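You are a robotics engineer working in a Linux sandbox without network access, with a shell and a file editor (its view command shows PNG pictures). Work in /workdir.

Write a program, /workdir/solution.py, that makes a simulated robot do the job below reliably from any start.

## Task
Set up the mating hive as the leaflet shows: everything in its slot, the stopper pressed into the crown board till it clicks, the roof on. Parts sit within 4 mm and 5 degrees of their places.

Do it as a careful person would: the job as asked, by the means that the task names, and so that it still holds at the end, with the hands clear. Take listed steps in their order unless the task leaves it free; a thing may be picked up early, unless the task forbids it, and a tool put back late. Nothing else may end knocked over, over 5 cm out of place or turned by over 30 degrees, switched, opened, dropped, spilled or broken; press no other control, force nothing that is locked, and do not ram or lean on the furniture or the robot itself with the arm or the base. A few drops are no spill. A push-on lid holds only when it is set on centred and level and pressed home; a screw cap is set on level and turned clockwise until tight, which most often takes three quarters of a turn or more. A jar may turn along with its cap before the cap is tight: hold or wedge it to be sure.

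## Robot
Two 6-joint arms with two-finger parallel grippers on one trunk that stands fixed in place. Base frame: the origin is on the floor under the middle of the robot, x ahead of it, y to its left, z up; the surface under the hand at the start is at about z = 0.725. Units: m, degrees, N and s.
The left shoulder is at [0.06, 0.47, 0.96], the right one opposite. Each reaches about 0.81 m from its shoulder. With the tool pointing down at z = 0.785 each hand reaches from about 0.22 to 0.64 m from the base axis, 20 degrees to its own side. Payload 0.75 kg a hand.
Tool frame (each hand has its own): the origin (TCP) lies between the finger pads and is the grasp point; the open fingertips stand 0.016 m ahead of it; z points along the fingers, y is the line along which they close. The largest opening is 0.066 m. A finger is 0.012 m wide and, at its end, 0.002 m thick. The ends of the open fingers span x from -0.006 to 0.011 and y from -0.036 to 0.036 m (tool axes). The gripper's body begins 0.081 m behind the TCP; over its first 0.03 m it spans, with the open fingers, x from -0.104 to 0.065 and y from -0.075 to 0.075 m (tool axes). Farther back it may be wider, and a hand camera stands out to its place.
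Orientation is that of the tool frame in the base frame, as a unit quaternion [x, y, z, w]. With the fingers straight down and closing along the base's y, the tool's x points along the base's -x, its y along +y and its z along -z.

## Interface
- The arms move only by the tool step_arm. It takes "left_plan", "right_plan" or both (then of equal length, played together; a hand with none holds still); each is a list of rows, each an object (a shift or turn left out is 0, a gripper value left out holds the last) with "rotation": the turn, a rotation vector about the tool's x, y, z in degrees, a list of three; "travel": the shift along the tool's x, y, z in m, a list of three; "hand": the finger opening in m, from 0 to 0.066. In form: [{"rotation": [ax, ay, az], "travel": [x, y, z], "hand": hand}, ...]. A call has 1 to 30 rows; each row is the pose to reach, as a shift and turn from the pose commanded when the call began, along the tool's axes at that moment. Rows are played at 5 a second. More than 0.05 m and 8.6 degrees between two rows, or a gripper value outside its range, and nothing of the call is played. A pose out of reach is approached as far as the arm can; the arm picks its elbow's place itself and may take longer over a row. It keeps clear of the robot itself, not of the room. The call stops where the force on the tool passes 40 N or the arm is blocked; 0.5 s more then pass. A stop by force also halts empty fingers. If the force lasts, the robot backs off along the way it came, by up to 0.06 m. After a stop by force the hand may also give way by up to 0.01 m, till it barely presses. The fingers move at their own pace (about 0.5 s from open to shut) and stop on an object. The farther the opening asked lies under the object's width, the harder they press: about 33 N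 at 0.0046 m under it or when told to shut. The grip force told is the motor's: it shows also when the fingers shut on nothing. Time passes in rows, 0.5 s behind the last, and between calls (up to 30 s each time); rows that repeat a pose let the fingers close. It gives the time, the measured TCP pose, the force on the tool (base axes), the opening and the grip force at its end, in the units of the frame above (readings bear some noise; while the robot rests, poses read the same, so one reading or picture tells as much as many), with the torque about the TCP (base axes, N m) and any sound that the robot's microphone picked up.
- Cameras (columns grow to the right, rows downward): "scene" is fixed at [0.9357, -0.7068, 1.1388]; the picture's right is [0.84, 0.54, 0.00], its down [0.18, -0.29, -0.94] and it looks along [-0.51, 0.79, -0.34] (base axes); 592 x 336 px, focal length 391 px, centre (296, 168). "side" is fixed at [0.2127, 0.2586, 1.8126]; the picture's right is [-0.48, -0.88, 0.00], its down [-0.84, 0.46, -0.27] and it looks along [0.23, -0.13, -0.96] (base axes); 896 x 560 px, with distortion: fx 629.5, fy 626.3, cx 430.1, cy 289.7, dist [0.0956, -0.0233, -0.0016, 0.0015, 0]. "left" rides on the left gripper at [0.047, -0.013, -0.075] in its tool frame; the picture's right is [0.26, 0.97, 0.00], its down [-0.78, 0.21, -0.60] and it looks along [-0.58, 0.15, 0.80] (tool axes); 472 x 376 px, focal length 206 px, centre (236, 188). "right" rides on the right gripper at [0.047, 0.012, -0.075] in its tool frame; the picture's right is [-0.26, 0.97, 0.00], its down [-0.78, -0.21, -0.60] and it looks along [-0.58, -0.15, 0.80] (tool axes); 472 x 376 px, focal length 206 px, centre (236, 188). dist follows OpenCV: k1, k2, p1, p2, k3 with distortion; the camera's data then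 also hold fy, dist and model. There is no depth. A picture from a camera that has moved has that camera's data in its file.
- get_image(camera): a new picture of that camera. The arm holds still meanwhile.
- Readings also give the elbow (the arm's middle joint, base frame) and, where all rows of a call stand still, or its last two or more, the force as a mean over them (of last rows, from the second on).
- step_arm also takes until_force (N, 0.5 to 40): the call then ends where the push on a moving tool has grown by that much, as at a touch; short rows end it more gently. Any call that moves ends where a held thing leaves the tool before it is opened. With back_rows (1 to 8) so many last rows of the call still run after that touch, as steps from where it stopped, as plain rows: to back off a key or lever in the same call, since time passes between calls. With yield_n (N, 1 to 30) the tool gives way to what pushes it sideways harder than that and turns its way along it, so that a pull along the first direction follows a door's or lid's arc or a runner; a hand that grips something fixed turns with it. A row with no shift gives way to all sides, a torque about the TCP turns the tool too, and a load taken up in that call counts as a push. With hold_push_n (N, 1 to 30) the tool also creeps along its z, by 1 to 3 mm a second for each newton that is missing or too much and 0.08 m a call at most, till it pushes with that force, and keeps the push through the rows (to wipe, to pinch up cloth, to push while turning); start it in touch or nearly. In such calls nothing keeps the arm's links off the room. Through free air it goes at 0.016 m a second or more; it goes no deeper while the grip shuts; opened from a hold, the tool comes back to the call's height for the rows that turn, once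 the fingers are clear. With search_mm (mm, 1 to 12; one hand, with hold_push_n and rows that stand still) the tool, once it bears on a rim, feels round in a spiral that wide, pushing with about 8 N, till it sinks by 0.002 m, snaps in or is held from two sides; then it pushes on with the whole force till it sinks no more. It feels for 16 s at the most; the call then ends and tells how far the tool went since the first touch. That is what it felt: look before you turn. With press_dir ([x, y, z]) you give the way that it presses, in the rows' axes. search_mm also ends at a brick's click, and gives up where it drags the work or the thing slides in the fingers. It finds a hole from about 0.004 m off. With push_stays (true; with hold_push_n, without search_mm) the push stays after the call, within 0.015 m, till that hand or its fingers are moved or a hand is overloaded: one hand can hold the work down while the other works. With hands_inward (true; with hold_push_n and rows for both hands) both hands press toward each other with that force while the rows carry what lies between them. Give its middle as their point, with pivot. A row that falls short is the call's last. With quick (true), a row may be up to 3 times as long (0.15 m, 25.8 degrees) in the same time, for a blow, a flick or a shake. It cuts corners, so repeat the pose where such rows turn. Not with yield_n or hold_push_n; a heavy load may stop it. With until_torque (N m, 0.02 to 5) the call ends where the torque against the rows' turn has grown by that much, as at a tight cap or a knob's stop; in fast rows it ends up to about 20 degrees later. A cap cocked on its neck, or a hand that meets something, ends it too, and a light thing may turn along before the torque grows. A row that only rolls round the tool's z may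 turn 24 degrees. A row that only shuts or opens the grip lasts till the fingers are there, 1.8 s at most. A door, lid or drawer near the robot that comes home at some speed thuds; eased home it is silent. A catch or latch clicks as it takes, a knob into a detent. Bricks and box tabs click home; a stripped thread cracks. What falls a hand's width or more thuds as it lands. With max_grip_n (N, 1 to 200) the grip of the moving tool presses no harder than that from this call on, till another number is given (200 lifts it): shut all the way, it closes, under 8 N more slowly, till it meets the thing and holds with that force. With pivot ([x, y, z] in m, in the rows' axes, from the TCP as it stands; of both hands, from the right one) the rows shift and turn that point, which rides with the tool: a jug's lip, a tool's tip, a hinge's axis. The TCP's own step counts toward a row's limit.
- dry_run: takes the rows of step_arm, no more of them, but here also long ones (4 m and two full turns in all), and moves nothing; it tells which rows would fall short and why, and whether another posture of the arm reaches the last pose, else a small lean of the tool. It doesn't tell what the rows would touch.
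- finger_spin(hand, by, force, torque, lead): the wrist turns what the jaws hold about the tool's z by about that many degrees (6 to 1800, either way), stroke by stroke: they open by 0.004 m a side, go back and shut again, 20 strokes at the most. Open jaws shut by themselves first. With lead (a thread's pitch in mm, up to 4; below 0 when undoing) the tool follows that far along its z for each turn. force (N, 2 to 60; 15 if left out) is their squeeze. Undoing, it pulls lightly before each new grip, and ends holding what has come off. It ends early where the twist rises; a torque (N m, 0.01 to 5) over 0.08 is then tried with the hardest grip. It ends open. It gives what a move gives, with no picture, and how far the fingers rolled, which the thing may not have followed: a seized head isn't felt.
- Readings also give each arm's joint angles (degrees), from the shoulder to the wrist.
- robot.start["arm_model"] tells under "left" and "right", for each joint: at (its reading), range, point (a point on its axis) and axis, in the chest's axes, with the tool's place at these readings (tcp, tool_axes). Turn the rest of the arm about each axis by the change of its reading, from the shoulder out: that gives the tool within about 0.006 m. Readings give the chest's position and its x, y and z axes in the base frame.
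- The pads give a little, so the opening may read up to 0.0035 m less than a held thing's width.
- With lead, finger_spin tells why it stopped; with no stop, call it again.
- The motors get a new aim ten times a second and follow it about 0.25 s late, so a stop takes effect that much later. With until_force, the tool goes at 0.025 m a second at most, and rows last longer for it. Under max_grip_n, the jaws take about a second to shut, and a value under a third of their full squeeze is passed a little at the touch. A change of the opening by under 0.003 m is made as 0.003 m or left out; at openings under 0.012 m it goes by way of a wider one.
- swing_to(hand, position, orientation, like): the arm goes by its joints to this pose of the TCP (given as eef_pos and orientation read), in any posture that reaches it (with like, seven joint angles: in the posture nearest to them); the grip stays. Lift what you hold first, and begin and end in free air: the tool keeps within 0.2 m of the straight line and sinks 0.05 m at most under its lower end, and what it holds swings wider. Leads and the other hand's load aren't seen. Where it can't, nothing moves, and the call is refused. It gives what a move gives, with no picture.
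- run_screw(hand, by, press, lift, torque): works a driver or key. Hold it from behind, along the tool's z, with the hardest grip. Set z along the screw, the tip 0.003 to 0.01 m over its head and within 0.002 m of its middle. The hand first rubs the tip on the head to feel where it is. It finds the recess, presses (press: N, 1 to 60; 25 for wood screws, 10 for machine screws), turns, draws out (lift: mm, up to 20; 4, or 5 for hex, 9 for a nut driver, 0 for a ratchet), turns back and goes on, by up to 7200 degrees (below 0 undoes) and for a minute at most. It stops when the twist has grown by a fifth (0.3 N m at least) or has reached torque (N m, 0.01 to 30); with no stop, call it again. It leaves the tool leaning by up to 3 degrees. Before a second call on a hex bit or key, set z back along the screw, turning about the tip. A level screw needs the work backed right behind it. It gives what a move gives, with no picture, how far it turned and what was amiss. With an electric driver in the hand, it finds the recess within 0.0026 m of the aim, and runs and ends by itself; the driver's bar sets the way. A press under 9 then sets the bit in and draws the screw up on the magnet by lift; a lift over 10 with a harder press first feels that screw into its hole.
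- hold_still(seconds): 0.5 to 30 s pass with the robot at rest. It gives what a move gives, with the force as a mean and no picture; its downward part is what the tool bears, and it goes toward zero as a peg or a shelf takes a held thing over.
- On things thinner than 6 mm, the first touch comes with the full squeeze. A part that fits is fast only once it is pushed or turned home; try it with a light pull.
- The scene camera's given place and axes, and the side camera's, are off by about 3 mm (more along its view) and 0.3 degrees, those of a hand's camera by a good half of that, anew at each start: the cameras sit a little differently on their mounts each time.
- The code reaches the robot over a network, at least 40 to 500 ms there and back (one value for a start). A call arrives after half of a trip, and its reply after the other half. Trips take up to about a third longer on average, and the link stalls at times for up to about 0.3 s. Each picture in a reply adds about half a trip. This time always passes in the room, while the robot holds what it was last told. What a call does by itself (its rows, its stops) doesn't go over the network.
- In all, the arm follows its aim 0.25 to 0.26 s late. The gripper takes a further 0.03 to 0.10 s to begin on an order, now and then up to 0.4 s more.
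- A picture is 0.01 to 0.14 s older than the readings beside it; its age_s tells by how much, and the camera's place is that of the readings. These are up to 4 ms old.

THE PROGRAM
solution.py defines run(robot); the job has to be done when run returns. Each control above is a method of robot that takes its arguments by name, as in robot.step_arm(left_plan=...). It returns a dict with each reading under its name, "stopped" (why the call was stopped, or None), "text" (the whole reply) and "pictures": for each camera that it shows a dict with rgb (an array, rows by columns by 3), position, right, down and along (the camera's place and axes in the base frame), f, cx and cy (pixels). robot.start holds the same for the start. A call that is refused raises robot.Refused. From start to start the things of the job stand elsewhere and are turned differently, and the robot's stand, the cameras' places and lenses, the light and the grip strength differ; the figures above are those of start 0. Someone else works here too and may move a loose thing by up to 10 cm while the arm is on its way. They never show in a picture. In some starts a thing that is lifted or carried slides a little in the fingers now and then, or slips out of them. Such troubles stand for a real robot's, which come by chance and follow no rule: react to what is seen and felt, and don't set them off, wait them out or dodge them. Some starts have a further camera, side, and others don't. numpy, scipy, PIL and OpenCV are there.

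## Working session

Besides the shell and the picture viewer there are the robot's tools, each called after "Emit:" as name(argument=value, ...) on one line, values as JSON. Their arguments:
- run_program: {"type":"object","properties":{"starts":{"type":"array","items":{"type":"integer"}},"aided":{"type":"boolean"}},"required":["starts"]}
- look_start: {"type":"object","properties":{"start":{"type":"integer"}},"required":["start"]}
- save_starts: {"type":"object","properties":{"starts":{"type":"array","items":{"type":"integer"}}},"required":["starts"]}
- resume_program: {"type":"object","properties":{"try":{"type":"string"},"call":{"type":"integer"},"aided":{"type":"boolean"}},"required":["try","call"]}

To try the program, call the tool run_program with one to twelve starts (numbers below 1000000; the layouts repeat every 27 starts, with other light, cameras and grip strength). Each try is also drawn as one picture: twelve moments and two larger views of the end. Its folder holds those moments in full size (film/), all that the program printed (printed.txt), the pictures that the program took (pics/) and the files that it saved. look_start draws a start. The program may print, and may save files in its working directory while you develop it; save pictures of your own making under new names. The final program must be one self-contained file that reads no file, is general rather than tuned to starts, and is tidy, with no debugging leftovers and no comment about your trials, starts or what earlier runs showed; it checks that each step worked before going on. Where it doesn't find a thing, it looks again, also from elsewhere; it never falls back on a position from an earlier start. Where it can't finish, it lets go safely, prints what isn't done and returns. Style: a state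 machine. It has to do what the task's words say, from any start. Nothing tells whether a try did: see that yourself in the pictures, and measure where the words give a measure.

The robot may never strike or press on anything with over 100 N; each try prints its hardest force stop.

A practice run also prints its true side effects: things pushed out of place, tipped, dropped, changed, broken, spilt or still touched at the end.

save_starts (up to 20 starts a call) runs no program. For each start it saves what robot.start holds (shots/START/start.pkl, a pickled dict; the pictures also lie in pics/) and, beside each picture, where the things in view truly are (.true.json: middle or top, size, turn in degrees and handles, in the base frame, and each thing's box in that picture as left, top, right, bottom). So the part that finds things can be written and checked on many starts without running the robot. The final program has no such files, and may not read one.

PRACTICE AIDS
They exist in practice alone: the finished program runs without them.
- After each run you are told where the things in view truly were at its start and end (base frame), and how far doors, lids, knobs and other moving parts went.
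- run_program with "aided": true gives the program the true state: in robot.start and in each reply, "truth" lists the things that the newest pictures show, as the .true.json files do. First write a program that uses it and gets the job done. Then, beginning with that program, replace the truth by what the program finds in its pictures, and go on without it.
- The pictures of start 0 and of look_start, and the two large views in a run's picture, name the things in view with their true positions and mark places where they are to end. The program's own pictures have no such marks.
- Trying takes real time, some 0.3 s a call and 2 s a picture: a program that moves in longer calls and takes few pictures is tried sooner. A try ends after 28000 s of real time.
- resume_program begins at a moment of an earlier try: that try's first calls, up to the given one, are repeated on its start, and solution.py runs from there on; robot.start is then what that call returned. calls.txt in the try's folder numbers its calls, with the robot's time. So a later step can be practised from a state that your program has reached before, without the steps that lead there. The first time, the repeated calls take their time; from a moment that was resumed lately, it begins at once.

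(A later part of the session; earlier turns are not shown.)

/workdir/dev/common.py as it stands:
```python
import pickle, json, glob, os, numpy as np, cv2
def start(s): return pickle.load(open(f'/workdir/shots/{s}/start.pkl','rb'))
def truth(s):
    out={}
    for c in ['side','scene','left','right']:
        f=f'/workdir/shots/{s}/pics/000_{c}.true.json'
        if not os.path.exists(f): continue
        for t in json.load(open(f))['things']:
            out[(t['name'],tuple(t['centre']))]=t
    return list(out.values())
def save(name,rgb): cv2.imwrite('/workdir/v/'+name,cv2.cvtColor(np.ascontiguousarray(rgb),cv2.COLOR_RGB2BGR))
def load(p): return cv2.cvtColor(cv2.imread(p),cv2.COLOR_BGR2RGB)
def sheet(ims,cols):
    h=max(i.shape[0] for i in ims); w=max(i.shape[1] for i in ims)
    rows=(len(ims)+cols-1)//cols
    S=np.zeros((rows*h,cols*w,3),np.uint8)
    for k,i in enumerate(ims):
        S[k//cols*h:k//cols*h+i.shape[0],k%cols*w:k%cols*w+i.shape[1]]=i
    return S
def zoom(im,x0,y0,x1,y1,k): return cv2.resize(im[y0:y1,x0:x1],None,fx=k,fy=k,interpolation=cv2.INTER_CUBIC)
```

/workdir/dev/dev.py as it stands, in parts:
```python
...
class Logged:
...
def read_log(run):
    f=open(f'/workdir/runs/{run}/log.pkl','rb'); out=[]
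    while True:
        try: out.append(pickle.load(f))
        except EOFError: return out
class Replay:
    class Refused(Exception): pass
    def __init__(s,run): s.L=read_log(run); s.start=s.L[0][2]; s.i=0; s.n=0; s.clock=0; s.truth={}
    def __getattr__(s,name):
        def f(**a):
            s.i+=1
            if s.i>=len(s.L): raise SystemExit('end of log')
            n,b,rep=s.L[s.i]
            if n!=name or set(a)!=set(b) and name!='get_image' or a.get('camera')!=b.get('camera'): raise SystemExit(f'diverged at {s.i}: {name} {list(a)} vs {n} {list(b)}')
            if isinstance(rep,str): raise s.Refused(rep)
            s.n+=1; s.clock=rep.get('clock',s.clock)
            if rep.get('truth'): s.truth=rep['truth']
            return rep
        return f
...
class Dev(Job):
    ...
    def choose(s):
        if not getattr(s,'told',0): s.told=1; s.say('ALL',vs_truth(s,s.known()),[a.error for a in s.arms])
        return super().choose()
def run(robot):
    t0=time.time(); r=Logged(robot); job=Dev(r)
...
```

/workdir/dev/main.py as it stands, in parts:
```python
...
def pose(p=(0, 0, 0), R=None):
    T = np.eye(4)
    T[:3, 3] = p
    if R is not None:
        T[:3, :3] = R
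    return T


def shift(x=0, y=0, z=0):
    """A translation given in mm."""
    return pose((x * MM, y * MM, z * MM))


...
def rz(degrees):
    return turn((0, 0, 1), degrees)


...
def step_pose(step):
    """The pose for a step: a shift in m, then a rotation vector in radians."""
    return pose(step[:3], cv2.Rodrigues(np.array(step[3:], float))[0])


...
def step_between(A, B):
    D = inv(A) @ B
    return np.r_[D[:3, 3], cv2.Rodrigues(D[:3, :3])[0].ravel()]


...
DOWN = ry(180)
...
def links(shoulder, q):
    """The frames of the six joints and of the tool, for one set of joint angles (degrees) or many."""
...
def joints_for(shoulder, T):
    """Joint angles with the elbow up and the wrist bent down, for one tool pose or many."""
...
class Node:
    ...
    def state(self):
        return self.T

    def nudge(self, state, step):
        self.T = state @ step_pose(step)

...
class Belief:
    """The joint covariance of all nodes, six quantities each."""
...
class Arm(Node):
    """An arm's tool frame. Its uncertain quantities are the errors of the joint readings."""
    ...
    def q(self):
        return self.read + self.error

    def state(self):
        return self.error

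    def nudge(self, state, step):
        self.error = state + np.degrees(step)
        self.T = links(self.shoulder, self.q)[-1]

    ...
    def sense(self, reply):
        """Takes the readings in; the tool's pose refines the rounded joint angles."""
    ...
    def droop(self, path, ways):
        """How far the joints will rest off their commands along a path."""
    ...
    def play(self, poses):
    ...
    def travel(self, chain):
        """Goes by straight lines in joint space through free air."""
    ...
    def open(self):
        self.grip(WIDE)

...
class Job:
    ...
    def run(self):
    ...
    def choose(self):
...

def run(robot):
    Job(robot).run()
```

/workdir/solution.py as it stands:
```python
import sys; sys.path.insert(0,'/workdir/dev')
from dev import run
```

```bash
cd /workdir; cut -c1-230 runs/014_start7/printed.txt | sed -e 's/ [0-9.]*s \(slide\|exclud\|feeder\|fr[1-4]\|hive\|holder\)\[.*//' | head -130
```

```text
   3     3s spot crown board 1 True 0.73/270 [0.5  0.34 0.74] 0.2s board[-6.  3.  0.] y+3 t0/0
   5    10s match l board 0.73/221  0.1s board[-1.  3.  0.] y+0 t0/0
   5    10s spot hive roof 1 True 0.60/198 [0.33 0.3  0.76] 0.2s roof[-4. -1. -0.] y+1 t0/0
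   7    14s match l roof 0.37/124 board 0.72/153  0.1s roof[-3. -2. -1.] y+1 t0/0 board[-3.  0.  1.] y+1 t0/0
   9    21s match l roof 0.63/265 board 0.63/179  0.1s roof[-3. -1. -1.] y+1 t0/0 board[-3.  2.  1.] y+1 t0/0
   9    21s spot mating hive 1 True 0.36/209 [ 0.37 -0.04  0.78]
  13    29s match r roof 0.08/6 board 0.54/18 LOST ['mating hive']
  13    29s spot frame holder 1 True 0.43/197 [ 0.45 -0.23  0.74]
  15    35s match r roof 0.47/84 holder 0.49/168 board 0.40/90 exclud 0.57/57 fr1 0.44/81 fr2 0.48/83 fr3 0.47/92 fr4 0.49/103  0.5s roof[-1.  4. -1.] y+0 t0/0 holder[-4.  1. -0.] y-0 t0/0
  17    40s match r roof 0.34/93 holder 0.43/103 board 0.46/91 exclud 0.63/44 fr1 0.55/88 fr2 0.69/93 fr3 0.54/94 fr4 0.46/94  0.5s roof[-2.  4. -1.] y+1 t0/0 holder[-3.  1. -0.] y+0 t0/0
  19    47s match r holder 0.48/190 exclud 0.64/53 fr1 0.60/60 fr2 0.41/11 fr3 0.54/74 fr4 0.65/125  0.4s roof[-2.  4. -1.] y+1 t0/0 holder[-1.  1. -0.] y+0 t0/0
  20    51s spot mating hive 8 True 0.58/1094 [0.4  0.02 0.78]
  20    51s spot leaflet 8 True 0.55/344 [0.69 0.11 0.86] 1.0s 
  20    51s spot fondant feeder 8 True 0.70/210 [ 0.28 -0.13  0.77]
  20    51s spot slide holder 8 True 0.72/224 [ 0.31 -0.25  0.74]
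  20    51s spot entrance slide 8 True 0.51/169 [ 0.4  -0.39  0.73]
  20    51s spot stopper 8 True 0.74/46 [ 0.63 -0.21  0.74] 0.8s stoppe[ 1. -1. -0.] y+54 t0/0
  20    51s ALL hive[ 0. -0. -0.] y-0 t0/0 roof[-2.  3. -1.] y+1 t0/0 holder[ 1. -1.  0.] y+1 t0/0 board[-3.  0.  1.] y+0 t0/0 feeder[ 2. -1.  1.] y+0 t0/0 holder[ 1. -1. -0.] y+0 t0/0 slide[ 2. -1.  2.] y+0 t65/64 stoppe[ 1. -1. 
Taking the entrance slide
  20    51s take right entrance slide tilt 13 q [ 19.  26. 122. -23.  35. 115.] w 50.0
  22    69s match r holder 0.43/22 slide 0.28/163 exclud 0.63/29 
  24    73s match r slide 0.56/168 
  30    83s    lower True [-0.2 -0.6 -1.1] miss 0.9 F [-2.9 -0.7  2.1]
  31    85s    width 48.8
  34    89s match r slide 0.73/148 
Passing it to the other hand
  36   100s take left entrance slide tilt 67 q [-41.   5. 103. -75.  52.  92.] w 16.0
  39   105s match lr slide 0.51/247 
  43   109s match lr slide 0.47/256 
  46   115s    lower True [ 0.1  0.4 -0.4] miss 0.6 F [-3.3  4.1 -0.1]
  49   121s    width 15.0
  50   121s match l slide 0.44/138 
  53   130s match l slide 0.60/142 hive 0.59/433 | off [  2.1 -20.5  60.2] [-0.1 -0.9 -0.4] 
  58   140s    lower True [-0.7 -0.2 -0.7] miss 0.9 F [-3.6  3.2  2.4]
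  59   140s match l slide 0.58/142 hive 0.55/318 | off [ 0.5 -3.5 36.6] [ 0.3 -0.1  0. ] 
  65   150s    lower True [ 0.6 -0.3 -0.7] miss 0.8 F [-3.8  4.3  0.8]
  66   150s match l slide 0.59/142 hive 0.54/313 | off [-0.4  0.5 34. ] [ 0.1 -0.3 -0.1] 
  69   155s    lower True [ 0.5 -0.2  0.8] miss 0.8 F [-3.6  3.3  2.4]
  70   155s match l slide 0.57/136 hive 0.57/281 | off [-0.9  0.2 29.3] [0.1 0.1 0.2] 
  76   166s    lower True [-0.5  0.4  1.2] miss 0.9 F [-2.4  2.3  0.8]
  82   175s match l slide 0.45/163 hive 0.54/432 | off [0.7 0.  0.2] [ 2.2  0.2 -0.1] 
Taking the queen excluder
  82   175s take right queen excluder tilt 10 q [21. 37. 82. -2. 72.  8.] w 4.0
  84   180s match r holder 0.61/183 stoppe 0.77/25 exclud 0.67/130 fr1 0.79/143 fr2 0.80/178 fr3 0.62/123 fr4 0.79/240 
  87   184s match r exclud 0.55/156 holder 0.55/224 
  95   198s    lower True [-0.4 -0.1 -0.8] miss 0.7 F [0.9 0.4 1.4]
  96   200s    width 2.9
  99   204s match r exclud 0.55/73 
 104   216s match rl exclud 0.54/146 hive 0.68/1233 | off [ -1.7   1.5 126.9] [-0.9  0.1  0.9] 
 108   224s    lower True [ 0.3 -0.4 -0.3] miss 0.6 F [ 2.5  3.5 -1.6]
 110   224s match rl exclud 0.59/144 hive 0.66/1189 | off [  0.1   0.8 109.1] [ 0.1 -0.2 -0. ] 
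 117   236s    lower True [-0.3  0.4  0.6] miss 0.8 F [ 0.2  1.3 -2.4]
 119   236s match rl exclud 0.57/139 hive 0.68/1156 | off [  0.6  -0.1 102.6] [-0.  -0.2 -0. ] 
 125   247s    lower True [-0.   0.6  0.3] miss 0.7 F [ 3.6  5.5 -0.3]
 127   247s match rl exclud 0.58/135 hive 0.66/1148 | off [ 0.  -0.7 96.8] [-0.1  0.   0.1] 
 140   271s    lower True [-0.5  0.3 -0.1] miss 0.8 F [ 0.3 -1.3  2.7]
 147   280s match rl exclud 0.44/177 hive 0.69/1013 | off [ 0.3 -0.  -0.4] [-0.4  0.3 -0. ] 
Taking the fondant feeder
 147   280s take right fondant feeder tilt 0 q [ 57.  24. 106.   0.  50.  -7.] w 8.0
 150   290s match r hive 0.65/494 holder 0.62/317 feeder 0.82/235 holder 0.62/154 exclud 0.69/40 fr1 0.56/76 fr2 0.64/168 fr3 0.66/192 
 153   295s match r feeder 0.80/209 
 158   304s    lower True [ 0.1 -0.3 -0. ] miss 0.4 F [1.5 0.8 1.3]
 159   305s    width 7.8
 162   309s match r feeder 0.75/162 
 168   326s match rl feeder 0.62/294 hive 0.67/538 | off [ -0.9   2.1 125.9] [ 0.4  0.  -0.1] 
 175   339s    lower True [ 0.2 -1.1 -2.1] miss 2.3 F [ 4.7  8.8 -2.5]
 177   339s match rl feeder 0.59/292 hive 0.66/522 | off [  0.2   1.5 107.1] [ 0.3 -0.2 -0.3] 
 183   346s match rl feeder 0.59/295 hive 0.66/522 | off [  0.3   0.1 111.3] [ 0.1  0.  -0.2] 
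 189   357s    lower True [-0.2  0.2 -1.1] miss 0.7 F [ 4.7  7.8 -4. ]
 191   357s match rl feeder 0.58/288 hive 0.65/523 | off [  0.1  -0.1 101.4] [-0.  -0.1  0. ] 
 197   368s    lower True [-0.5  0.1 -1.1] miss 1.2 F [ 3.7  8.  -3.1]
 199   368s match rl feeder 0.54/279 hive 0.64/521 | off [ 0.9  0.3 95.2] [ 0.2 -0.2 -0.2] 
 206   380s    lower True [-0.3 -0.2 -1.4] miss 1.0 F [ 5.9  9.9 -3.3]
 208   380s match rl feeder 0.57/263 hive 0.64/518 | off [ 0.2  0.3 89.4] [0.1 0.1 0.2] 
 214   391s    lower True [-0.1  0.4  0.4] miss 0.5 F [ 4.1  7.4 -2.5]
 216   391s match rl feeder 0.57/252 hive 0.65/518 | off [-0.   0.2 85. ] [ 0.  -0.   0.3] 
 226   411s    lower True [0.1 0.5 1.5] miss 1.0 F [-0.1 -0.4 -0.5]
 233   419s match rl feeder 0.74/288 hive 0.69/812 | off [-0.  -0.2  0. ] [ 0.  -0.1  0.1] 
Taking the comb frame 1
 233   419s take right comb frame 1 tilt 9 q [38. 44. 68.  4. 77. 22.] w 18.0
 236   429s match r hive 0.64/195 holder 0.64/156 stoppe 0.69/22 exclud 0.27/20 fr1 0.78/236 fr2 0.62/221 fr3 0.71/175 fr4 0.71/178 
 239   434s match r fr1 0.75/296 holder 0.55/156 
 245   445s    lower True [-0.9  0.3  0.1] miss 0.9 F [ 0.1 -0.5  0.9]
 246   447s    width 17.3
 249   451s match r fr1 0.69/152 
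 254   463s match rl fr1 0.51/383 hive 0.62/1152 | off [ -0.7  -0.1 111.4] [-0.6  1.3  0.4] 
 270   493s    lower True [-1.6 -1.1 -2.2] miss 3.0 F [-4.1 -4.4  0. ]
 272   493s match rl fr1 0.49/253 hive 0.65/863 | off [ 2.9  1.9 16.2] [ 0.6 -0.8 -0.2] 
 278   500s match rl fr1 0.48/261 hive 0.64/912 | off [-0.8 -0.3 20.1] [-0.2  0.  -0.2] 
 285   512s    lower True [ 0.9 -0.2  0.6] miss 1.3 F [ 4.   5.4 -2.2]
 287   512s match rl fr1 0.48/238 hive 0.63/865 | off [-1.5 -0.2 13.4] [-0.2  0.2 -0.1] 
 293   520s match rl fr1 0.47/242 hive 0.64/851 | off [ 0.   0.  13.8] [-0.2 -0.   0.1] 
 300   532s    lower True [ 0.5  0.7 -0.9] miss 1.2 F [ 3.1  4.5 -2.2]
 302   532s match rl fr1 0.46/218 hive 0.64/813 | off [-1.1 -0.4  5.2] [ 0.3  0.3 -0. ] 
 309   544s    lower True [-0.1  0.4  1. ] miss 1.0 F [ 5.   5.9 -1.4]
 316   553s match rl fr1 0.53/368 hive 0.67/1255 | off [-0.4 -0.7  0.6] [-0.   0.1 -0.1] 
Taking the comb frame 2
 316   553s take right comb frame 2 tilt 8 q [37. 31. 92. -6. 51. 27.] w 18.0
 318   560s match r holder 0.59/284 stoppe 0.82/20 fr1 0.41/45 fr2 0.68/251 fr3 0.55/192 fr4 0.72/196 
 321   564s match r fr2 0.87/296 holder 0.56/411 
 328   577s    lower True [-0.3  0.   1.2] miss 0.8 F [-3.5 -2.1  1.1]
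 329   578s    width 17.3
 332   583s match r fr2 0.67/156 
 336   592s match rl fr2 0.64/402 hive 0.68/1138 | off [  0.7  -4.7 103.5] [-1.7 -0.6  0.1] 
 352   621s    lower False [0.3 0.4 2. ] miss 1.1 F [ 0.6 -0.4 -2.6]
 354   621s match rl fr2 0.60/191 hive 0.65/772 | off [-0.3 -1.2 20.7] [-0.1 -0.1 -0.3] 
 360   628s match rl fr2 0.59/191 hive 0.66/770 | off [ 0.4 -0.8 20. ] [-0.1 -0.1 -0.3] 
 367   641s    lower True [-0.8 -0.8 -2. ] miss 2.1 F [-4.4 -5.  -0.2]
 369   641s match rl fr2 0.37/222 hive 0.66/734 | off [ 0.8 -1.7 10.5] [-1.8 -0.5  0.5] 
 373   645s match rl fr2 0.54/157 hive 0.66/735 | off [-0.9 -0.4 12.7] [-0.2  0.6 -0.1] 
 378   654s    lower True [-0.1  0.5 -0.3] miss 0.5 F [1.5 1.7 0.6]
 380   654s match rl fr2 0.42/214 hive 0.67/716 | off [1.7 0.4 6.1] [ 0.3 -1.  -0.1] 
 386   662s match rl fr2 0.40/220 hive 0.67/722 | off [0.1 0.9 5.9] [-0.2 -0.3  0.1] 
 391   671s    lower True [0.5 0.2 1.6] miss 1.0 F [0.6 1.3 1. ]
 398   680s match rl fr2 0.74/232 hive 0.66/1119 | off [-1.2 -0.4  1.2] [0.  0.6 0.1] 
Taking the comb frame 3
 398   680s take right comb frame 3 tilt 20 q [28. 46. 66.  6. 88. 12.] w 18.0
 400   685s match r holder 0.60/431 stoppe 0.74/25 fr3 0.73/163 fr4 0.58/157 LOST ['slide holder']
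Trouble: not where it was: slide holder
 400   685s END placed ['slide', 'exclud', 'feeder', 'fr1', 'fr2'] troubles 1 real 407s
```

View /workdir/runs/014_start7/film.png

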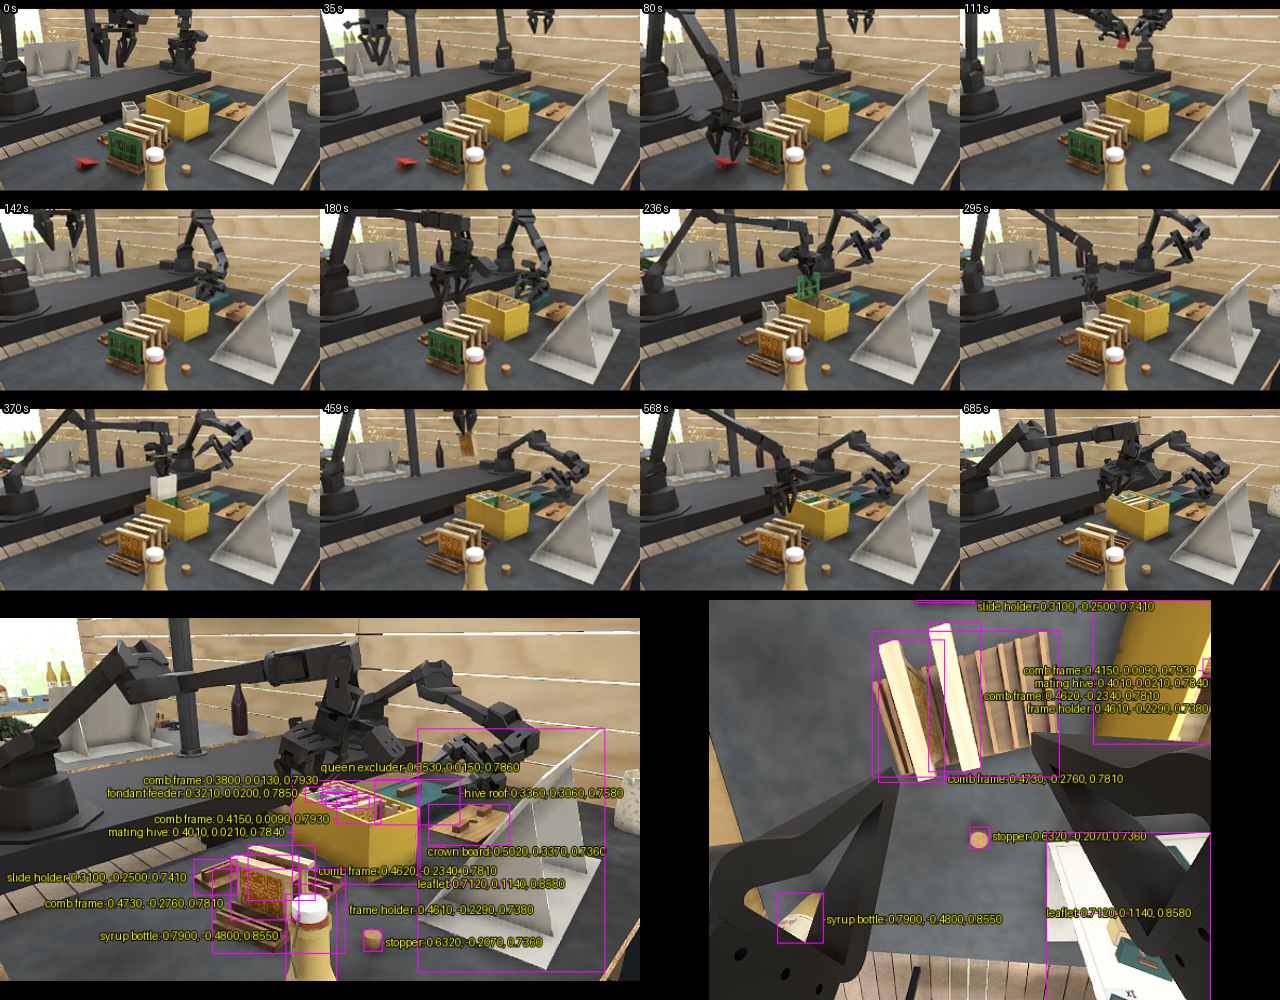

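```bash
cd /workdir/dev; python3 - <<'E'
p='/workdir/dev/dev.py'; s=open(p).read()
s=s.replace("""        return super().choose()
""","""        s.dump(); return super().choose()
    def dump(s):
        idx=lambda n:None if n is None else s.belief.nodes.index(n)
        d={'nodes':[(idx(n.parent),n.state(),{k:getattr(n,k) for k in ('known','placed','bias','way','aim','aim_is_exact','opening','read','width') if hasattr(n,k)}) for n in s.belief.nodes],'cov':s.belief.cov,'stations':s.stations}
        os.makedirs('st',exist_ok=True); pickle.dump(d,open(f'st/{s.robot.n:04d}.pkl','wb'))
    def load(s,path):
        d=pickle.load(open(path,'rb')); N=s.belief.nodes
        for n,(p,st,more) in zip(N,d['nodes']):
            n.parent=None if p is None else N[p]; n.__dict__.update(more); n.nudge(st,np.zeros(6))
        s.belief.cov=d['cov']; s.stations=d['stations']; s.survey=s.choose
""")
s=s.replace("""def run(robot):
    t0=time.time(); r=Logged(robot); job=Dev(r)
""","""def run(robot,resume=None):
    t0=time.time()
    if resume:
        class R:
            start=dict(robot.start,**{k:v for k,v in read_first(resume[0]).items() if k not in('truth',)})
            def __getattr__(s,n): return getattr(robot,n)
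        r=Logged(R()); job=Dev(r); job.load(f'/workdir/runs/{resume[0]}/st/{resume[1]:04d}.pkl'); r.n=resume[1]
    else: r=Logged(robot); job=Dev(r)
""")
s=s.replace("class Replay:","def read_first(run): return pickle.load(open(f'/workdir/runs/{run}/log.pkl','rb'))[2]\nclass Replay:")
open(p,'w').write(s)
E
cp main.py /tmp/main014.py; (OMP_NUM_THREADS=1 OPENBLAS_NUM_THREADS=1 python3 dev.py 014_start7 | tail -3; cp -r /tmp/rp/st /workdir/runs/014_start7/); ls /workdir/runs/014_start7/st; sed -n 395,402p /workdir/runs/014_start7/calls.txt | cut -c1-150
```

```text
 398   680s take right comb frame 3 tilt 20 q [28. 46. 66.  6. 88. 12.] w 18.0
 400   685s match r holder 0.60/431 stoppe 0.74/25 fr3 0.73/163 fr4 0.58/157 LOST ['slide holder'] 0.6s holder[-0.  0. -1.] y-0 t0/0 holder[-1. -1. -0.] y-0 t0/0
Trouble: not where it was: slide holder
0020.pkl
0082.pkl
0147.pkl
0233.pkl
0316.pkl
0398.pkl
395 678.2 s step_arm
396 679.7 s step_arm
397 679.8 s get_image
398 680.0 s get_image
399 684.6 s step_arm
400 684.7 s get_image
```

```bash
cd /workdir/dev; cat > j5.py <<'E'
# rebuild commanded joint paths from a log
from dev import *
def extract(run):
    L=read_log(run); B=Belief()
    class R: start=L[0][2]
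    arms={s:Arm(s,R,B,None) for s in('left','right')}
    aim={s:None for s in arms}; out=[]; n=0; clock=0
    for name,a,rep in L[1:]:
        if isinstance(rep,str): continue
        n+=1
        if name=='get_image': continue
        before={s:arms[s].read.copy() for s in arms}
        for s in arms: arms[s].sense(rep)
        if name=='swing_to': aim[a['hand']]=pose(a['position'],Rotation.from_quat(a['orientation']).as_matrix())
        elif name=='step_arm':
            for s in arms:
                if s+'_plan' in a and aim[s] is not None:
                    P=np.array([aim[s]@step_pose(np.r_[r.get('travel',[0,0,0]),np.radians(r.get('rotation',[0,0,0]))]) for r in a[s+'_plan']])
                    out.append(dict(n=n,side=s,cmd=joints_for(arms[s].shoulder,np.vstack([aim[s][None],P])),q0=before[s],q1=arms[s].read.copy(),t=rep['clock'],t0=clock,w=arms[s].width,gf=rep[s+'_grasp_force'],hand='hand' in a[s+'_plan'][0],stopped=rep['stopped']))
                    aim[s]=None if rep['stopped'] or 'hold_push_n' in a else P[-1]
        clock=rep['clock']
    return out
if __name__=='__main__':
    D=extract(sys.argv[1]); pickle.dump(D,open('/workdir/dev/j5.pkl','wb'))
    for d in D:
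        if int(sys.argv[2])<=d['n']<=int(sys.argv[3]): print(d['n'],d['side'][0],len(d['cmd'])-1,'%.1f'%(d['t']-d['t0']),'dcmd',d['cmd'][-1]-d['cmd'][0],'dq',d['q1']-d['q0'],'lag',d['cmd'][-1]-d['q1'])
E
python3 j5.py 014_start7 254 310
```

```text
255 r 5 2.6 dcmd [-0.32  2.34 -4.65  0.97  3.68  0.38] dq [-0.28  2.92 -5.6   0.61  3.77  0.68] lag [-0.15 -0.88 -0.11  0.17 -0.09  0.  ]
256 r 7 2.0 dcmd [ 0.01 -2.7   5.48 -0.01 -4.57 -0.62] dq [-0.06 -1.15  5.42  0.14 -4.61 -0.61] lag [-0.09 -2.43 -0.05  0.02 -0.05 -0.  ]
257 r 5 1.6 dcmd [ 0.18  1.97 -0.41 -0.19  0.34  0.22] dq [ 0.01 -0.07  0.48 -0.05  0.11 -0.01] lag [ 0.09 -0.4  -0.94 -0.11  0.18  0.22]
258 r 5 1.7 dcmd [ 0.03  0.16 -0.33 -0.03  0.08  0.07] dq [-0.01  0.44 -0.71  0.01  0.29  0.01] lag [ 0.12 -0.67 -0.56 -0.15 -0.03  0.28]
259 r 7 2.0 dcmd [ 0.04 -2.25  4.63  0.03 -4.02 -0.61] dq [ 0.01 -0.92  5.25  0.04 -4.54 -0.41] lag [ 0.15 -2.   -1.18 -0.16  0.49  0.08]
260 r 5 1.7 dcmd [ 0.03  2.   -0.77 -0.02  0.34  0.25] dq [ 0.15  0.15 -0.46 -0.11  0.3   0.24] lag [ 0.03 -0.15 -1.49 -0.07  0.54  0.1 ]
261 r 5 1.6 dcmd [-0.23  0.2  -0.36  0.2   0.21 -0.24] dq [-0.01  0.51 -0.88  0.    0.48 -0.02] lag [-0.19 -0.46 -0.97  0.12  0.26 -0.13]
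262 r 7 2.0 dcmd [-0.05  0.08  3.6   0.13 -3.46 -0.49] dq [-0.22  0.44  2.02  0.19 -2.71 -0.72] lag [-0.03 -0.82  0.61  0.07 -0.48  0.11]
263 r 5 1.7 dcmd [ 0.23 -1.87  0.87 -0.18 -0.46  0.24] dq [-0.01 -0.24  1.5  -0.01 -0.83 -0.05] lag [ 0.22 -2.45 -0.03 -0.1  -0.12  0.4 ]
264 r 5 1.6 dcmd [ 0.08 -0.11 -0.78 -0.01  0.32  0.14] dq [ 0.05 -0.04 -0.14  0.    0.11  0.09] lag [ 0.25 -2.52 -0.67 -0.12  0.1   0.45]
265 r 7 2.1 dcmd [ 0.06  2.16  3.33  0.27 -3.35 -0.57] dq [ 0.14 -0.03  3.39  0.02 -3.34 -0.03] lag [ 0.17 -0.33 -0.73  0.13  0.08 -0.09]
266 r 5 1.6 dcmd [-0.25  0.24 -0.89  0.04  0.33 -0.13] dq [ 0.01  0.17 -0.26  0.18  0.03 -0.16] lag [-0.09 -0.25 -1.37 -0.01  0.38 -0.06]
267 r 5 1.7 dcmd [-0.03  0.14 -0.3  -0.23  0.12 -0.03] dq [-0.02  0.26 -0.59 -0.01  0.02 -0.06] lag [-0.1  -0.36 -1.07 -0.23  0.48 -0.02]
268 r 7 2.0 dcmd [-0.02  0.77  2.71  0.05 -3.04 -0.36] dq [-0.08  0.87  2.18  0.03 -2.28 -0.35] lag [-0.03 -0.46 -0.55 -0.22 -0.28 -0.03]
269 r 5 1.6 dcmd [ 0.26 -1.99 -0.59 -0.02 -0.22  0.  ] dq [ 0.17 -0.26 -0.25 -0.22 -1.   -0.15] lag [ 0.06 -2.19 -0.89 -0.02  0.49  0.12]
270 r 5 1.7 dcmd [-0.26  1.96  0.63  0.26  0.61  0.4 ] dq [-0.14  0.18  0.58  0.4   0.72  0.31] lag [-0.06 -0.4  -0.84 -0.16  0.39  0.2 ]
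273 r 5 2.5 dcmd [ 0.01 -2.4   0.73 -0.27 -1.11 -0.37] dq [-0.05 -0.43  0.25 -0.21 -0.75 -0.26] lag [-0.   -2.38 -0.36 -0.23  0.04  0.09]
274 r 5 1.6 dcmd [ 0.2  -0.08  0.21 -0.05 -0.11  0.27] dq [-0.01 -0.06  0.02  0.04 -0.07 -0.01] lag [ 0.21 -2.4  -0.17 -0.31 -0.01  0.36]
275 r 5 1.8 dcmd [ 0.05 -0.04  0.19 -0.07 -0.07  0.05] dq [ 0.08 -0.05  0.09 -0.27  0.02  0.17] lag [ 0.18 -2.39 -0.07 -0.11 -0.09  0.24]
276 r 5 1.6 dcmd [ 0.   -0.01  0.14  0.18 -0.08 -0.27] dq [ 0.   -0.03  0.09 -0.   -0.05 -0.  ] lag [ 0.18 -2.37 -0.03  0.07 -0.12 -0.04]
279 r 5 2.5 dcmd [ 0.09  2.15 -1.05 -0.3   0.69  0.02] dq [-0.02  0.08  0.2   0.03  0.1  -0.2 ] lag [ 0.29 -0.3  -1.28 -0.27  0.47  0.18]
280 r 5 1.6 dcmd [ 0.07  0.09 -0.27 -0.08  0.1   0.29] dq [ 0.13  0.3  -0.7  -0.07  0.3   0.01] lag [ 0.23 -0.51 -0.85 -0.28  0.27  0.46]
281 r 5 1.7 dcmd [-0.01 -2.02  0.96 -0.04 -0.47  0.1 ] dq [ 0.28 -0.04  0.11 -0.24 -0.17  0.31] lag [-0.06 -2.49  0.   -0.08 -0.03  0.25]
282 r 5 1.6 dcmd [-0.29 -0.07  0.08  0.25  0.41 -0.28] dq [-0.24 -0.06  0.24  0.19  0.52 -0.19] lag [-0.11 -2.49 -0.15 -0.02 -0.15  0.17]
283 r 5 1.6 dcmd [-0.03  2.31  0.52  0.02 -1.43 -0.07] dq [ 0.1   0.32  0.77 -0.   -1.06  0.17] lag [-0.24 -0.51 -0.41  0.   -0.52 -0.07]
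284 r 5 1.7 dcmd [-0.09 -0.01 -0.89  0.01 -0.21 -0.13] dq [-0.26  0.07 -0.37 -0.07 -0.75 -0.25] lag [-0.07 -0.58 -0.93  0.09  0.01  0.05]
285 r 5 1.6 dcmd [ 0.22 -2.    0.74  0.05  0.43  0.26] dq [ 0.02 -0.29  0.4   0.11 -0.01 -0.03] lag [ 0.12 -2.29 -0.59  0.03  0.45  0.35]
288 r 5 2.6 dcmd [ 0.02  1.93 -0.56  0.12  0.06 -0.02] dq [-0.   -0.03 -0.23  0.27  0.27  0.01] lag [ 0.15 -0.33 -0.91 -0.12  0.25  0.31]
289 r 5 1.6 dcmd [ 0.04  0.1   0.6  -0.21 -0.35 -0.  ] dq [-0.01  0.45  0.02 -0.08 -0.18 -0.01] lag [ 0.19 -0.67 -0.33 -0.25  0.07  0.32]
290 r 5 1.6 dcmd [ 0.04 -2.    0.06 -0.05  0.36  0.  ] dq [ 0.03 -0.19  0.04 -0.2   0.25  0.1 ] lag [ 0.2  -2.49 -0.32 -0.09  0.17  0.21]
291 r 5 1.7 dcmd [ 0.02 -0.05  0.03  0.17 -0.31 -0.29] dq [ 0.01 -0.29  0.16  0.09 -0.09 -0.19] lag [ 0.21 -2.25 -0.45 -0.01 -0.05  0.12]
294 r 5 2.4 dcmd [ 0.05  1.98 -0.77 -0.27  0.37  0.41] dq [-0.01 -0.   -0.15 -0.01  0.18  0.07] lag [ 0.27 -0.27 -1.07 -0.27  0.15  0.46]
295 r 5 1.7 dcmd [ 0.04  0.16 -0.07 -0.08 -0.26  0.11] dq [ 0.07  0.01 -0.   -0.2  -0.36  0.2 ] lag [ 0.25 -0.12 -1.13 -0.15  0.24  0.37]
296 r 5 1.7 dcmd [ 0.    0.15 -0.07  0.17  0.29 -0.01] dq [ 0.11  0.55 -0.48 -0.11  0.5   0.34] lag [ 0.14 -0.52 -0.72  0.13  0.04  0.03]
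297 r 5 1.6 dcmd [-0.3  -2.06  0.72  0.1  -0.17 -0.34] dq [-0.11 -0.37  0.69  0.32 -0.33 -0.34] lag [-0.06 -2.21 -0.69 -0.09  0.21  0.02]
298 r 5 1.7 dcmd [ 0.    2.24  0.3  -0.2  -0.76 -0.11] dq [-0.03  0.28  0.7  -0.03 -0.87 -0.21] lag [-0.03 -0.25 -1.09 -0.26  0.32  0.13]
299 r 5 1.6 dcmd [ 0.25  0.08 -0.51 -0.05  0.04  0.16] dq [-0.01  0.5  -0.82 -0.06  0.08  0.05] lag [ 0.22 -0.67 -0.77 -0.25  0.28  0.23]
300 r 5 1.6 dcmd [ 0.02 -1.99  0.26 -0.01  0.05  0.03] dq [ 0.16 -0.09 -0.07 -0.4   0.12  0.29] lag [ 0.08 -2.57 -0.44  0.13  0.21 -0.03]
303 r 5 2.5 dcmd [-0.31 -0.34  0.51  0.43 -0.21 -0.26] dq [-0.18 -0.91  1.11  0.67 -0.49 -0.49] lag [-0.04 -2.   -1.04 -0.11  0.49  0.2 ]
304 r 5 1.7 dcmd [ 0.2   1.98 -0.32 -0.08  0.02  0.07] dq [ 0.01  0.34 -0.32 -0.06  0.07  0.1 ] lag [ 0.15 -0.36 -1.04 -0.13  0.44  0.17]
305 r 5 1.6 dcmd [ 0.01  0.07 -0.08 -0.05  0.1   0.04] dq [-0.    0.02 -0.02  0.    0.01 -0.  ] lag [ 0.16 -0.32 -1.09 -0.19  0.53  0.21]
306 r 5 1.6 dcmd [ 0.01  0.06 -0.06 -0.05  0.09  0.04] dq [-0.01  0.03  0.    0.01  0.01 -0.  ] lag [ 0.18 -0.29 -1.16 -0.25  0.61  0.25]
307 r 5 1.7 dcmd [ 0.02  0.44  0.6  -0.02 -0.85 -0.1 ] dq [ 0.01  0.61 -0.22 -0.01  0.22  0.09] lag [ 0.18 -0.46 -0.34 -0.25 -0.46  0.05]
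308 r 5 1.6 dcmd [ 0.01 -1.84  0.36 -0.03 -0.58 -0.08] dq [ 0.16 -0.13  0.39 -0.31 -0.59  0.22] lag [ 0.03 -2.17 -0.36  0.02 -0.45 -0.26]
309 r 5 1.6 dcmd [-0.25 -0.01  0.13  0.17 -0.23 -0.21] dq [-0.09 -0.28  0.56  0.2  -0.75 -0.29] lag [-0.13 -1.9  -0.79 -0.    0.08 -0.18]
310 r 5 1.6 dcmd [ 0.02  0.03  0.16 -0.04 -0.15  0.03] dq [ 0.   -0.08  0.16 -0.01 -0.23 -0.01] lag [-0.11 -1.79 -0.8  -0.03  0.17 -0.15]
```

```bash
cd /workdir/dev; cat > j6.py <<'E'
from dev import *
import matplotlib
E
python3 -c "import matplotlib; print(matplotlib.__version__)"; python3 -c "import mujoco" ; cat > j6.py <<'E'
from dev import *
D=pickle.load(open('j5.pkl','rb'))
class R: start=read_first('014_start7')
B=Belief(); arms={s:Arm(s,R,B,None) for s in('left','right')}
W,H=600,300; ims=[]
for j in range(6):
    im=np.full((H,W,3),255,np.uint8); cv2.line(im,(W//2,0),(W//2,H),(200,200,200)); cv2.line(im,(0,H//2),(W,H//2),(200,200,200))
    for d in D:
        a=arms[d['side']]; 
        if 160<d['n']<228: continue
        sag=a.droop(d['q1'][None],np.zeros((1,6)))[0]; drag=sag-a.droop(d['q1'][None],np.ones((1,6)))[0]
        lag=(d['cmd'][-1]-d['q1']+sag)[j]/drag[j]; dq=(d['q1']-d['q0'])[j]
        x=np.arcsinh(dq/0.1)*40
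        cv2.circle(im,(int(W/2+x),int(H/2-lag*50)),2,(255,0,0) if d['side']=='left' else (0,0,255),-1)
    for v in (-1,1): cv2.line(im,(0,H//2+50*v),(W,H//2+50*v),(0,200,0))
    for v in (-10,-1,-.1,.1,1,10): cv2.line(im,(int(W/2+np.arcsinh(v/.1)*40),H-10),(int(W/2+np.arcsinh(v/.1)*40),H),(0,0,0))
    cv2.putText(im,f'j{j+1}',(5,20),0,.7,(0,0,0)); ims.append(im)
from common import sheet,save
save('a.png',sheet(ims,2))
E
python3 j6.py
```

```text
Traceback (most recent call last):
  File "<string>", line 1, in <module>
    import matplotlib; print(matplotlib.__version__)
    ^^^^^^^^^^^^^^^^^
ModuleNotFoundError: No module named 'matplotlib'
```

View /workdir/v/a.png

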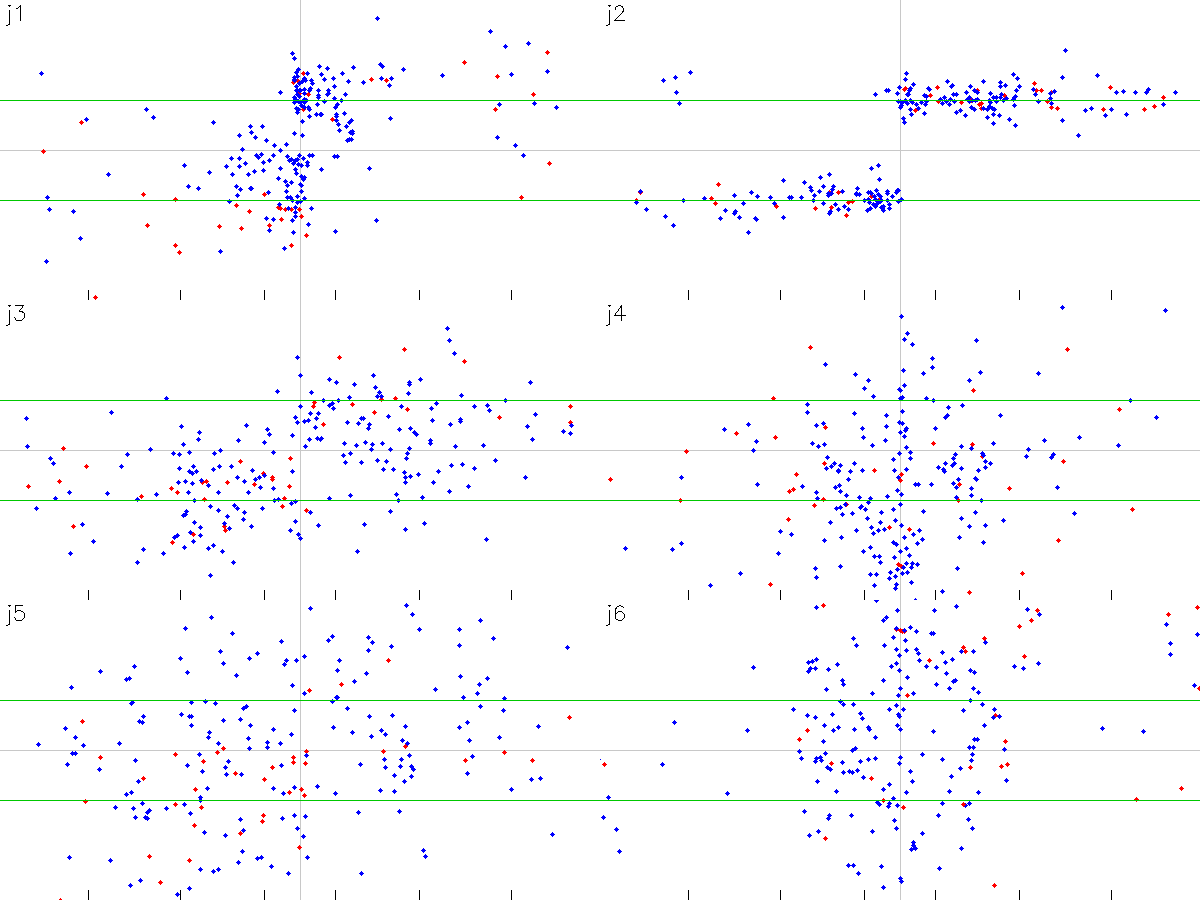

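```bash
cd /workdir/dev; cat > j6.py <<'E'
from dev import *
D=[d for d in pickle.load(open('j5.pkl','rb')) if d['side']=='right' and not 160<d['n']<228]
class R: start=read_first('014_start7')
B=Belief(); a=Arm('right',R,B,None)
lag=np.array([d['cmd'][-1]-d['q1']+a.droop(d['q1'][None],np.zeros((1,6)))[0] for d in D]); dq=np.array([d['q1']-d['q0'] for d in D]); q=np.array([d['q1'] for d in D])
drag=np.array([a.droop(d['q1'][None],np.zeros((1,6)))[0]-a.droop(d['q1'][None],np.ones((1,6)))[0] for d in D])
print(np.corrcoef(lag.T))
dc=np.array([d['cmd'][-1]-d['cmd'][0] for d in D]); dl=np.array([d['cmd'][-1]-d['cmd'][-3] if len(d['cmd'])>2 else np.zeros(6) for d in D])
for j in range(6):
    X=np.c_[np.ones(len(D)),np.tanh(dq/0.1),np.tanh(dc/1.5)]
    c=np.linalg.lstsq(X,lag[:,j],rcond=None)[0]; print(j+1,c,'sd',lag[:,j].std().round(2),(lag[:,j]-X@c).std().round(2))
W,H=600,300; ims=[]
for j in range(6):
    im=np.full((H,W,3),255,np.uint8); cv2.line(im,(0,H//2),(W,H//2),(200,200,200))
    sel=np.array([254<d['n']<392 for d in D]); mid=np.median(q[sel,j])
    for l,x,s in zip(lag[sel,j],q[sel,j],dq[sel,j]):
        cv2.circle(im,(int(W/2+(x-mid)*25),int(H/2-l*100)),2,(255,0,0) if s>0.05 else (0,0,255) if s<-.05 else (0,160,0),-1)
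    cv2.putText(im,f'j{j+1}',(5,20),0,.7,(0,0,0)); ims.append(im)
from common import sheet,save
save('a.png',sheet(ims,2))
E
python3 j6.py
```

```text
[[ 1.    0.06  0.04 -0.34 -0.02  0.36]
 [ 0.06  1.   -0.22 -0.01  0.03 -0.05]
 [ 0.04 -0.22  1.    0.1  -0.76 -0.14]
 [-0.34 -0.01  0.1   1.   -0.15 -0.58]
 [-0.02  0.03 -0.76 -0.15  1.    0.2 ]
 [ 0.36 -0.05 -0.14 -0.58  0.2   1.  ]]
1 [ 0.04  0.08 -0.01  0.02  0.01  0.02 -0.    0.1   0.01  0.01 -0.05  0.01  0.03] sd 0.15 0.12
2 [ 0.1   0.2   0.71  0.01  0.08  0.03 -0.04 -0.2   0.19 -0.09  0.09 -0.05  0.11] sd 0.85 0.46
3 [-0.11 -0.1   0.08  0.1  -0.06 -0.03  0.09  0.15 -0.07  0.29  0.12  0.05 -0.14] sd 0.41 0.33
4 [-0.08  0.05  0.01 -0.03  0.   -0.02 -0.01 -0.07 -0.    0.02  0.21  0.03 -0.09] sd 0.17 0.15
5 [ 0.08  0.08 -0.07 -0.03  0.04 -0.02 -0.06 -0.22  0.09  0.04 -0.11  0.23  0.08] sd 0.29 0.25
6 [ 0.08 -0.01 -0.05 -0.05  0.03 -0.01 -0.02 -0.01  0.03  0.09 -0.12  0.05  0.32] sd 0.22 0.18
```

View /workdir/v/a.png

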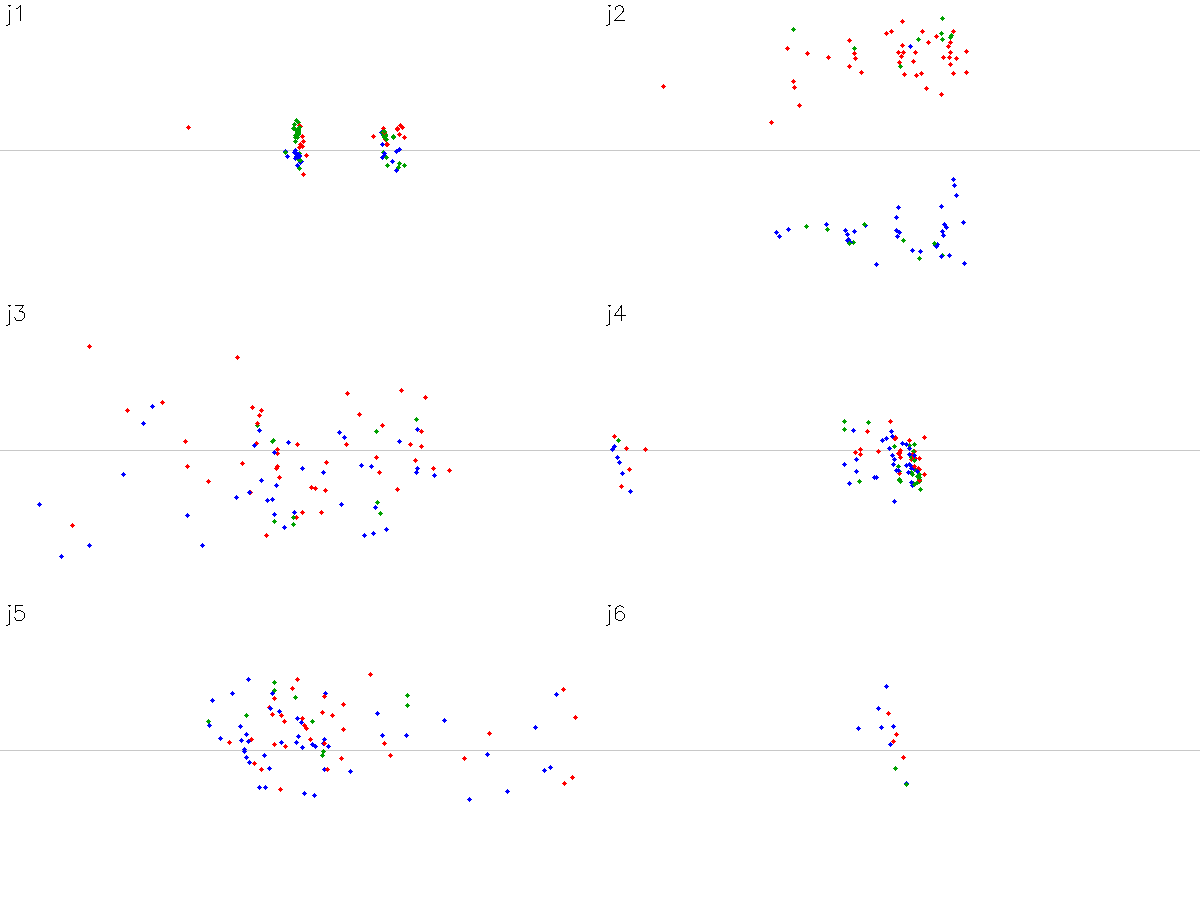

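```bash
cd /workdir/dev; cat > e3.py <<'E'
from dev import *
def run(robot):
    r=Logged(robot); job=Dev(r); a=job.arms[1]
    a.travel([a.q,joints_for(a.shoulder,pose((0.42,-0.1,1.04))@rz(20)@DOWN)])
    def step(d,rows=1,rest=0):
        goal=shift(*d)@a.aim
        a.play([a.aim@step_pose(step_between(a.aim,goal)*(k+1)/rows) for k in range(rows)]+[goal]*rest)
        c=joints_for(a.shoulder,a.aim); T=links(a.shoulder,a.read)[-1]
        print(r.n,d,rows,rest,'lag',c-a.read,'pos',((T-a.aim)[:3,3]*1000).round(1),'q',a.read)
    for _ in range(4): step((0,0,0))
    for _ in range(3): step((0,0,-10),3)
    for _ in range(24): step((0,0,-1))
    for _ in range(4): step((0,0,0))
    for _ in range(8): step((0,0,-5),2,1)
    for _ in range(3): step((10,0,0),3)
    for _ in range(16): step((1,0,0))
    for _ in range(3): step((0,0,10),3)
    for _ in range(16): step((0,0,1))
E
echo "import sys; sys.path.insert(0,'/workdir/dev')
from e3 import run" > /workdir/solution.py
```

```text
(no output)
```

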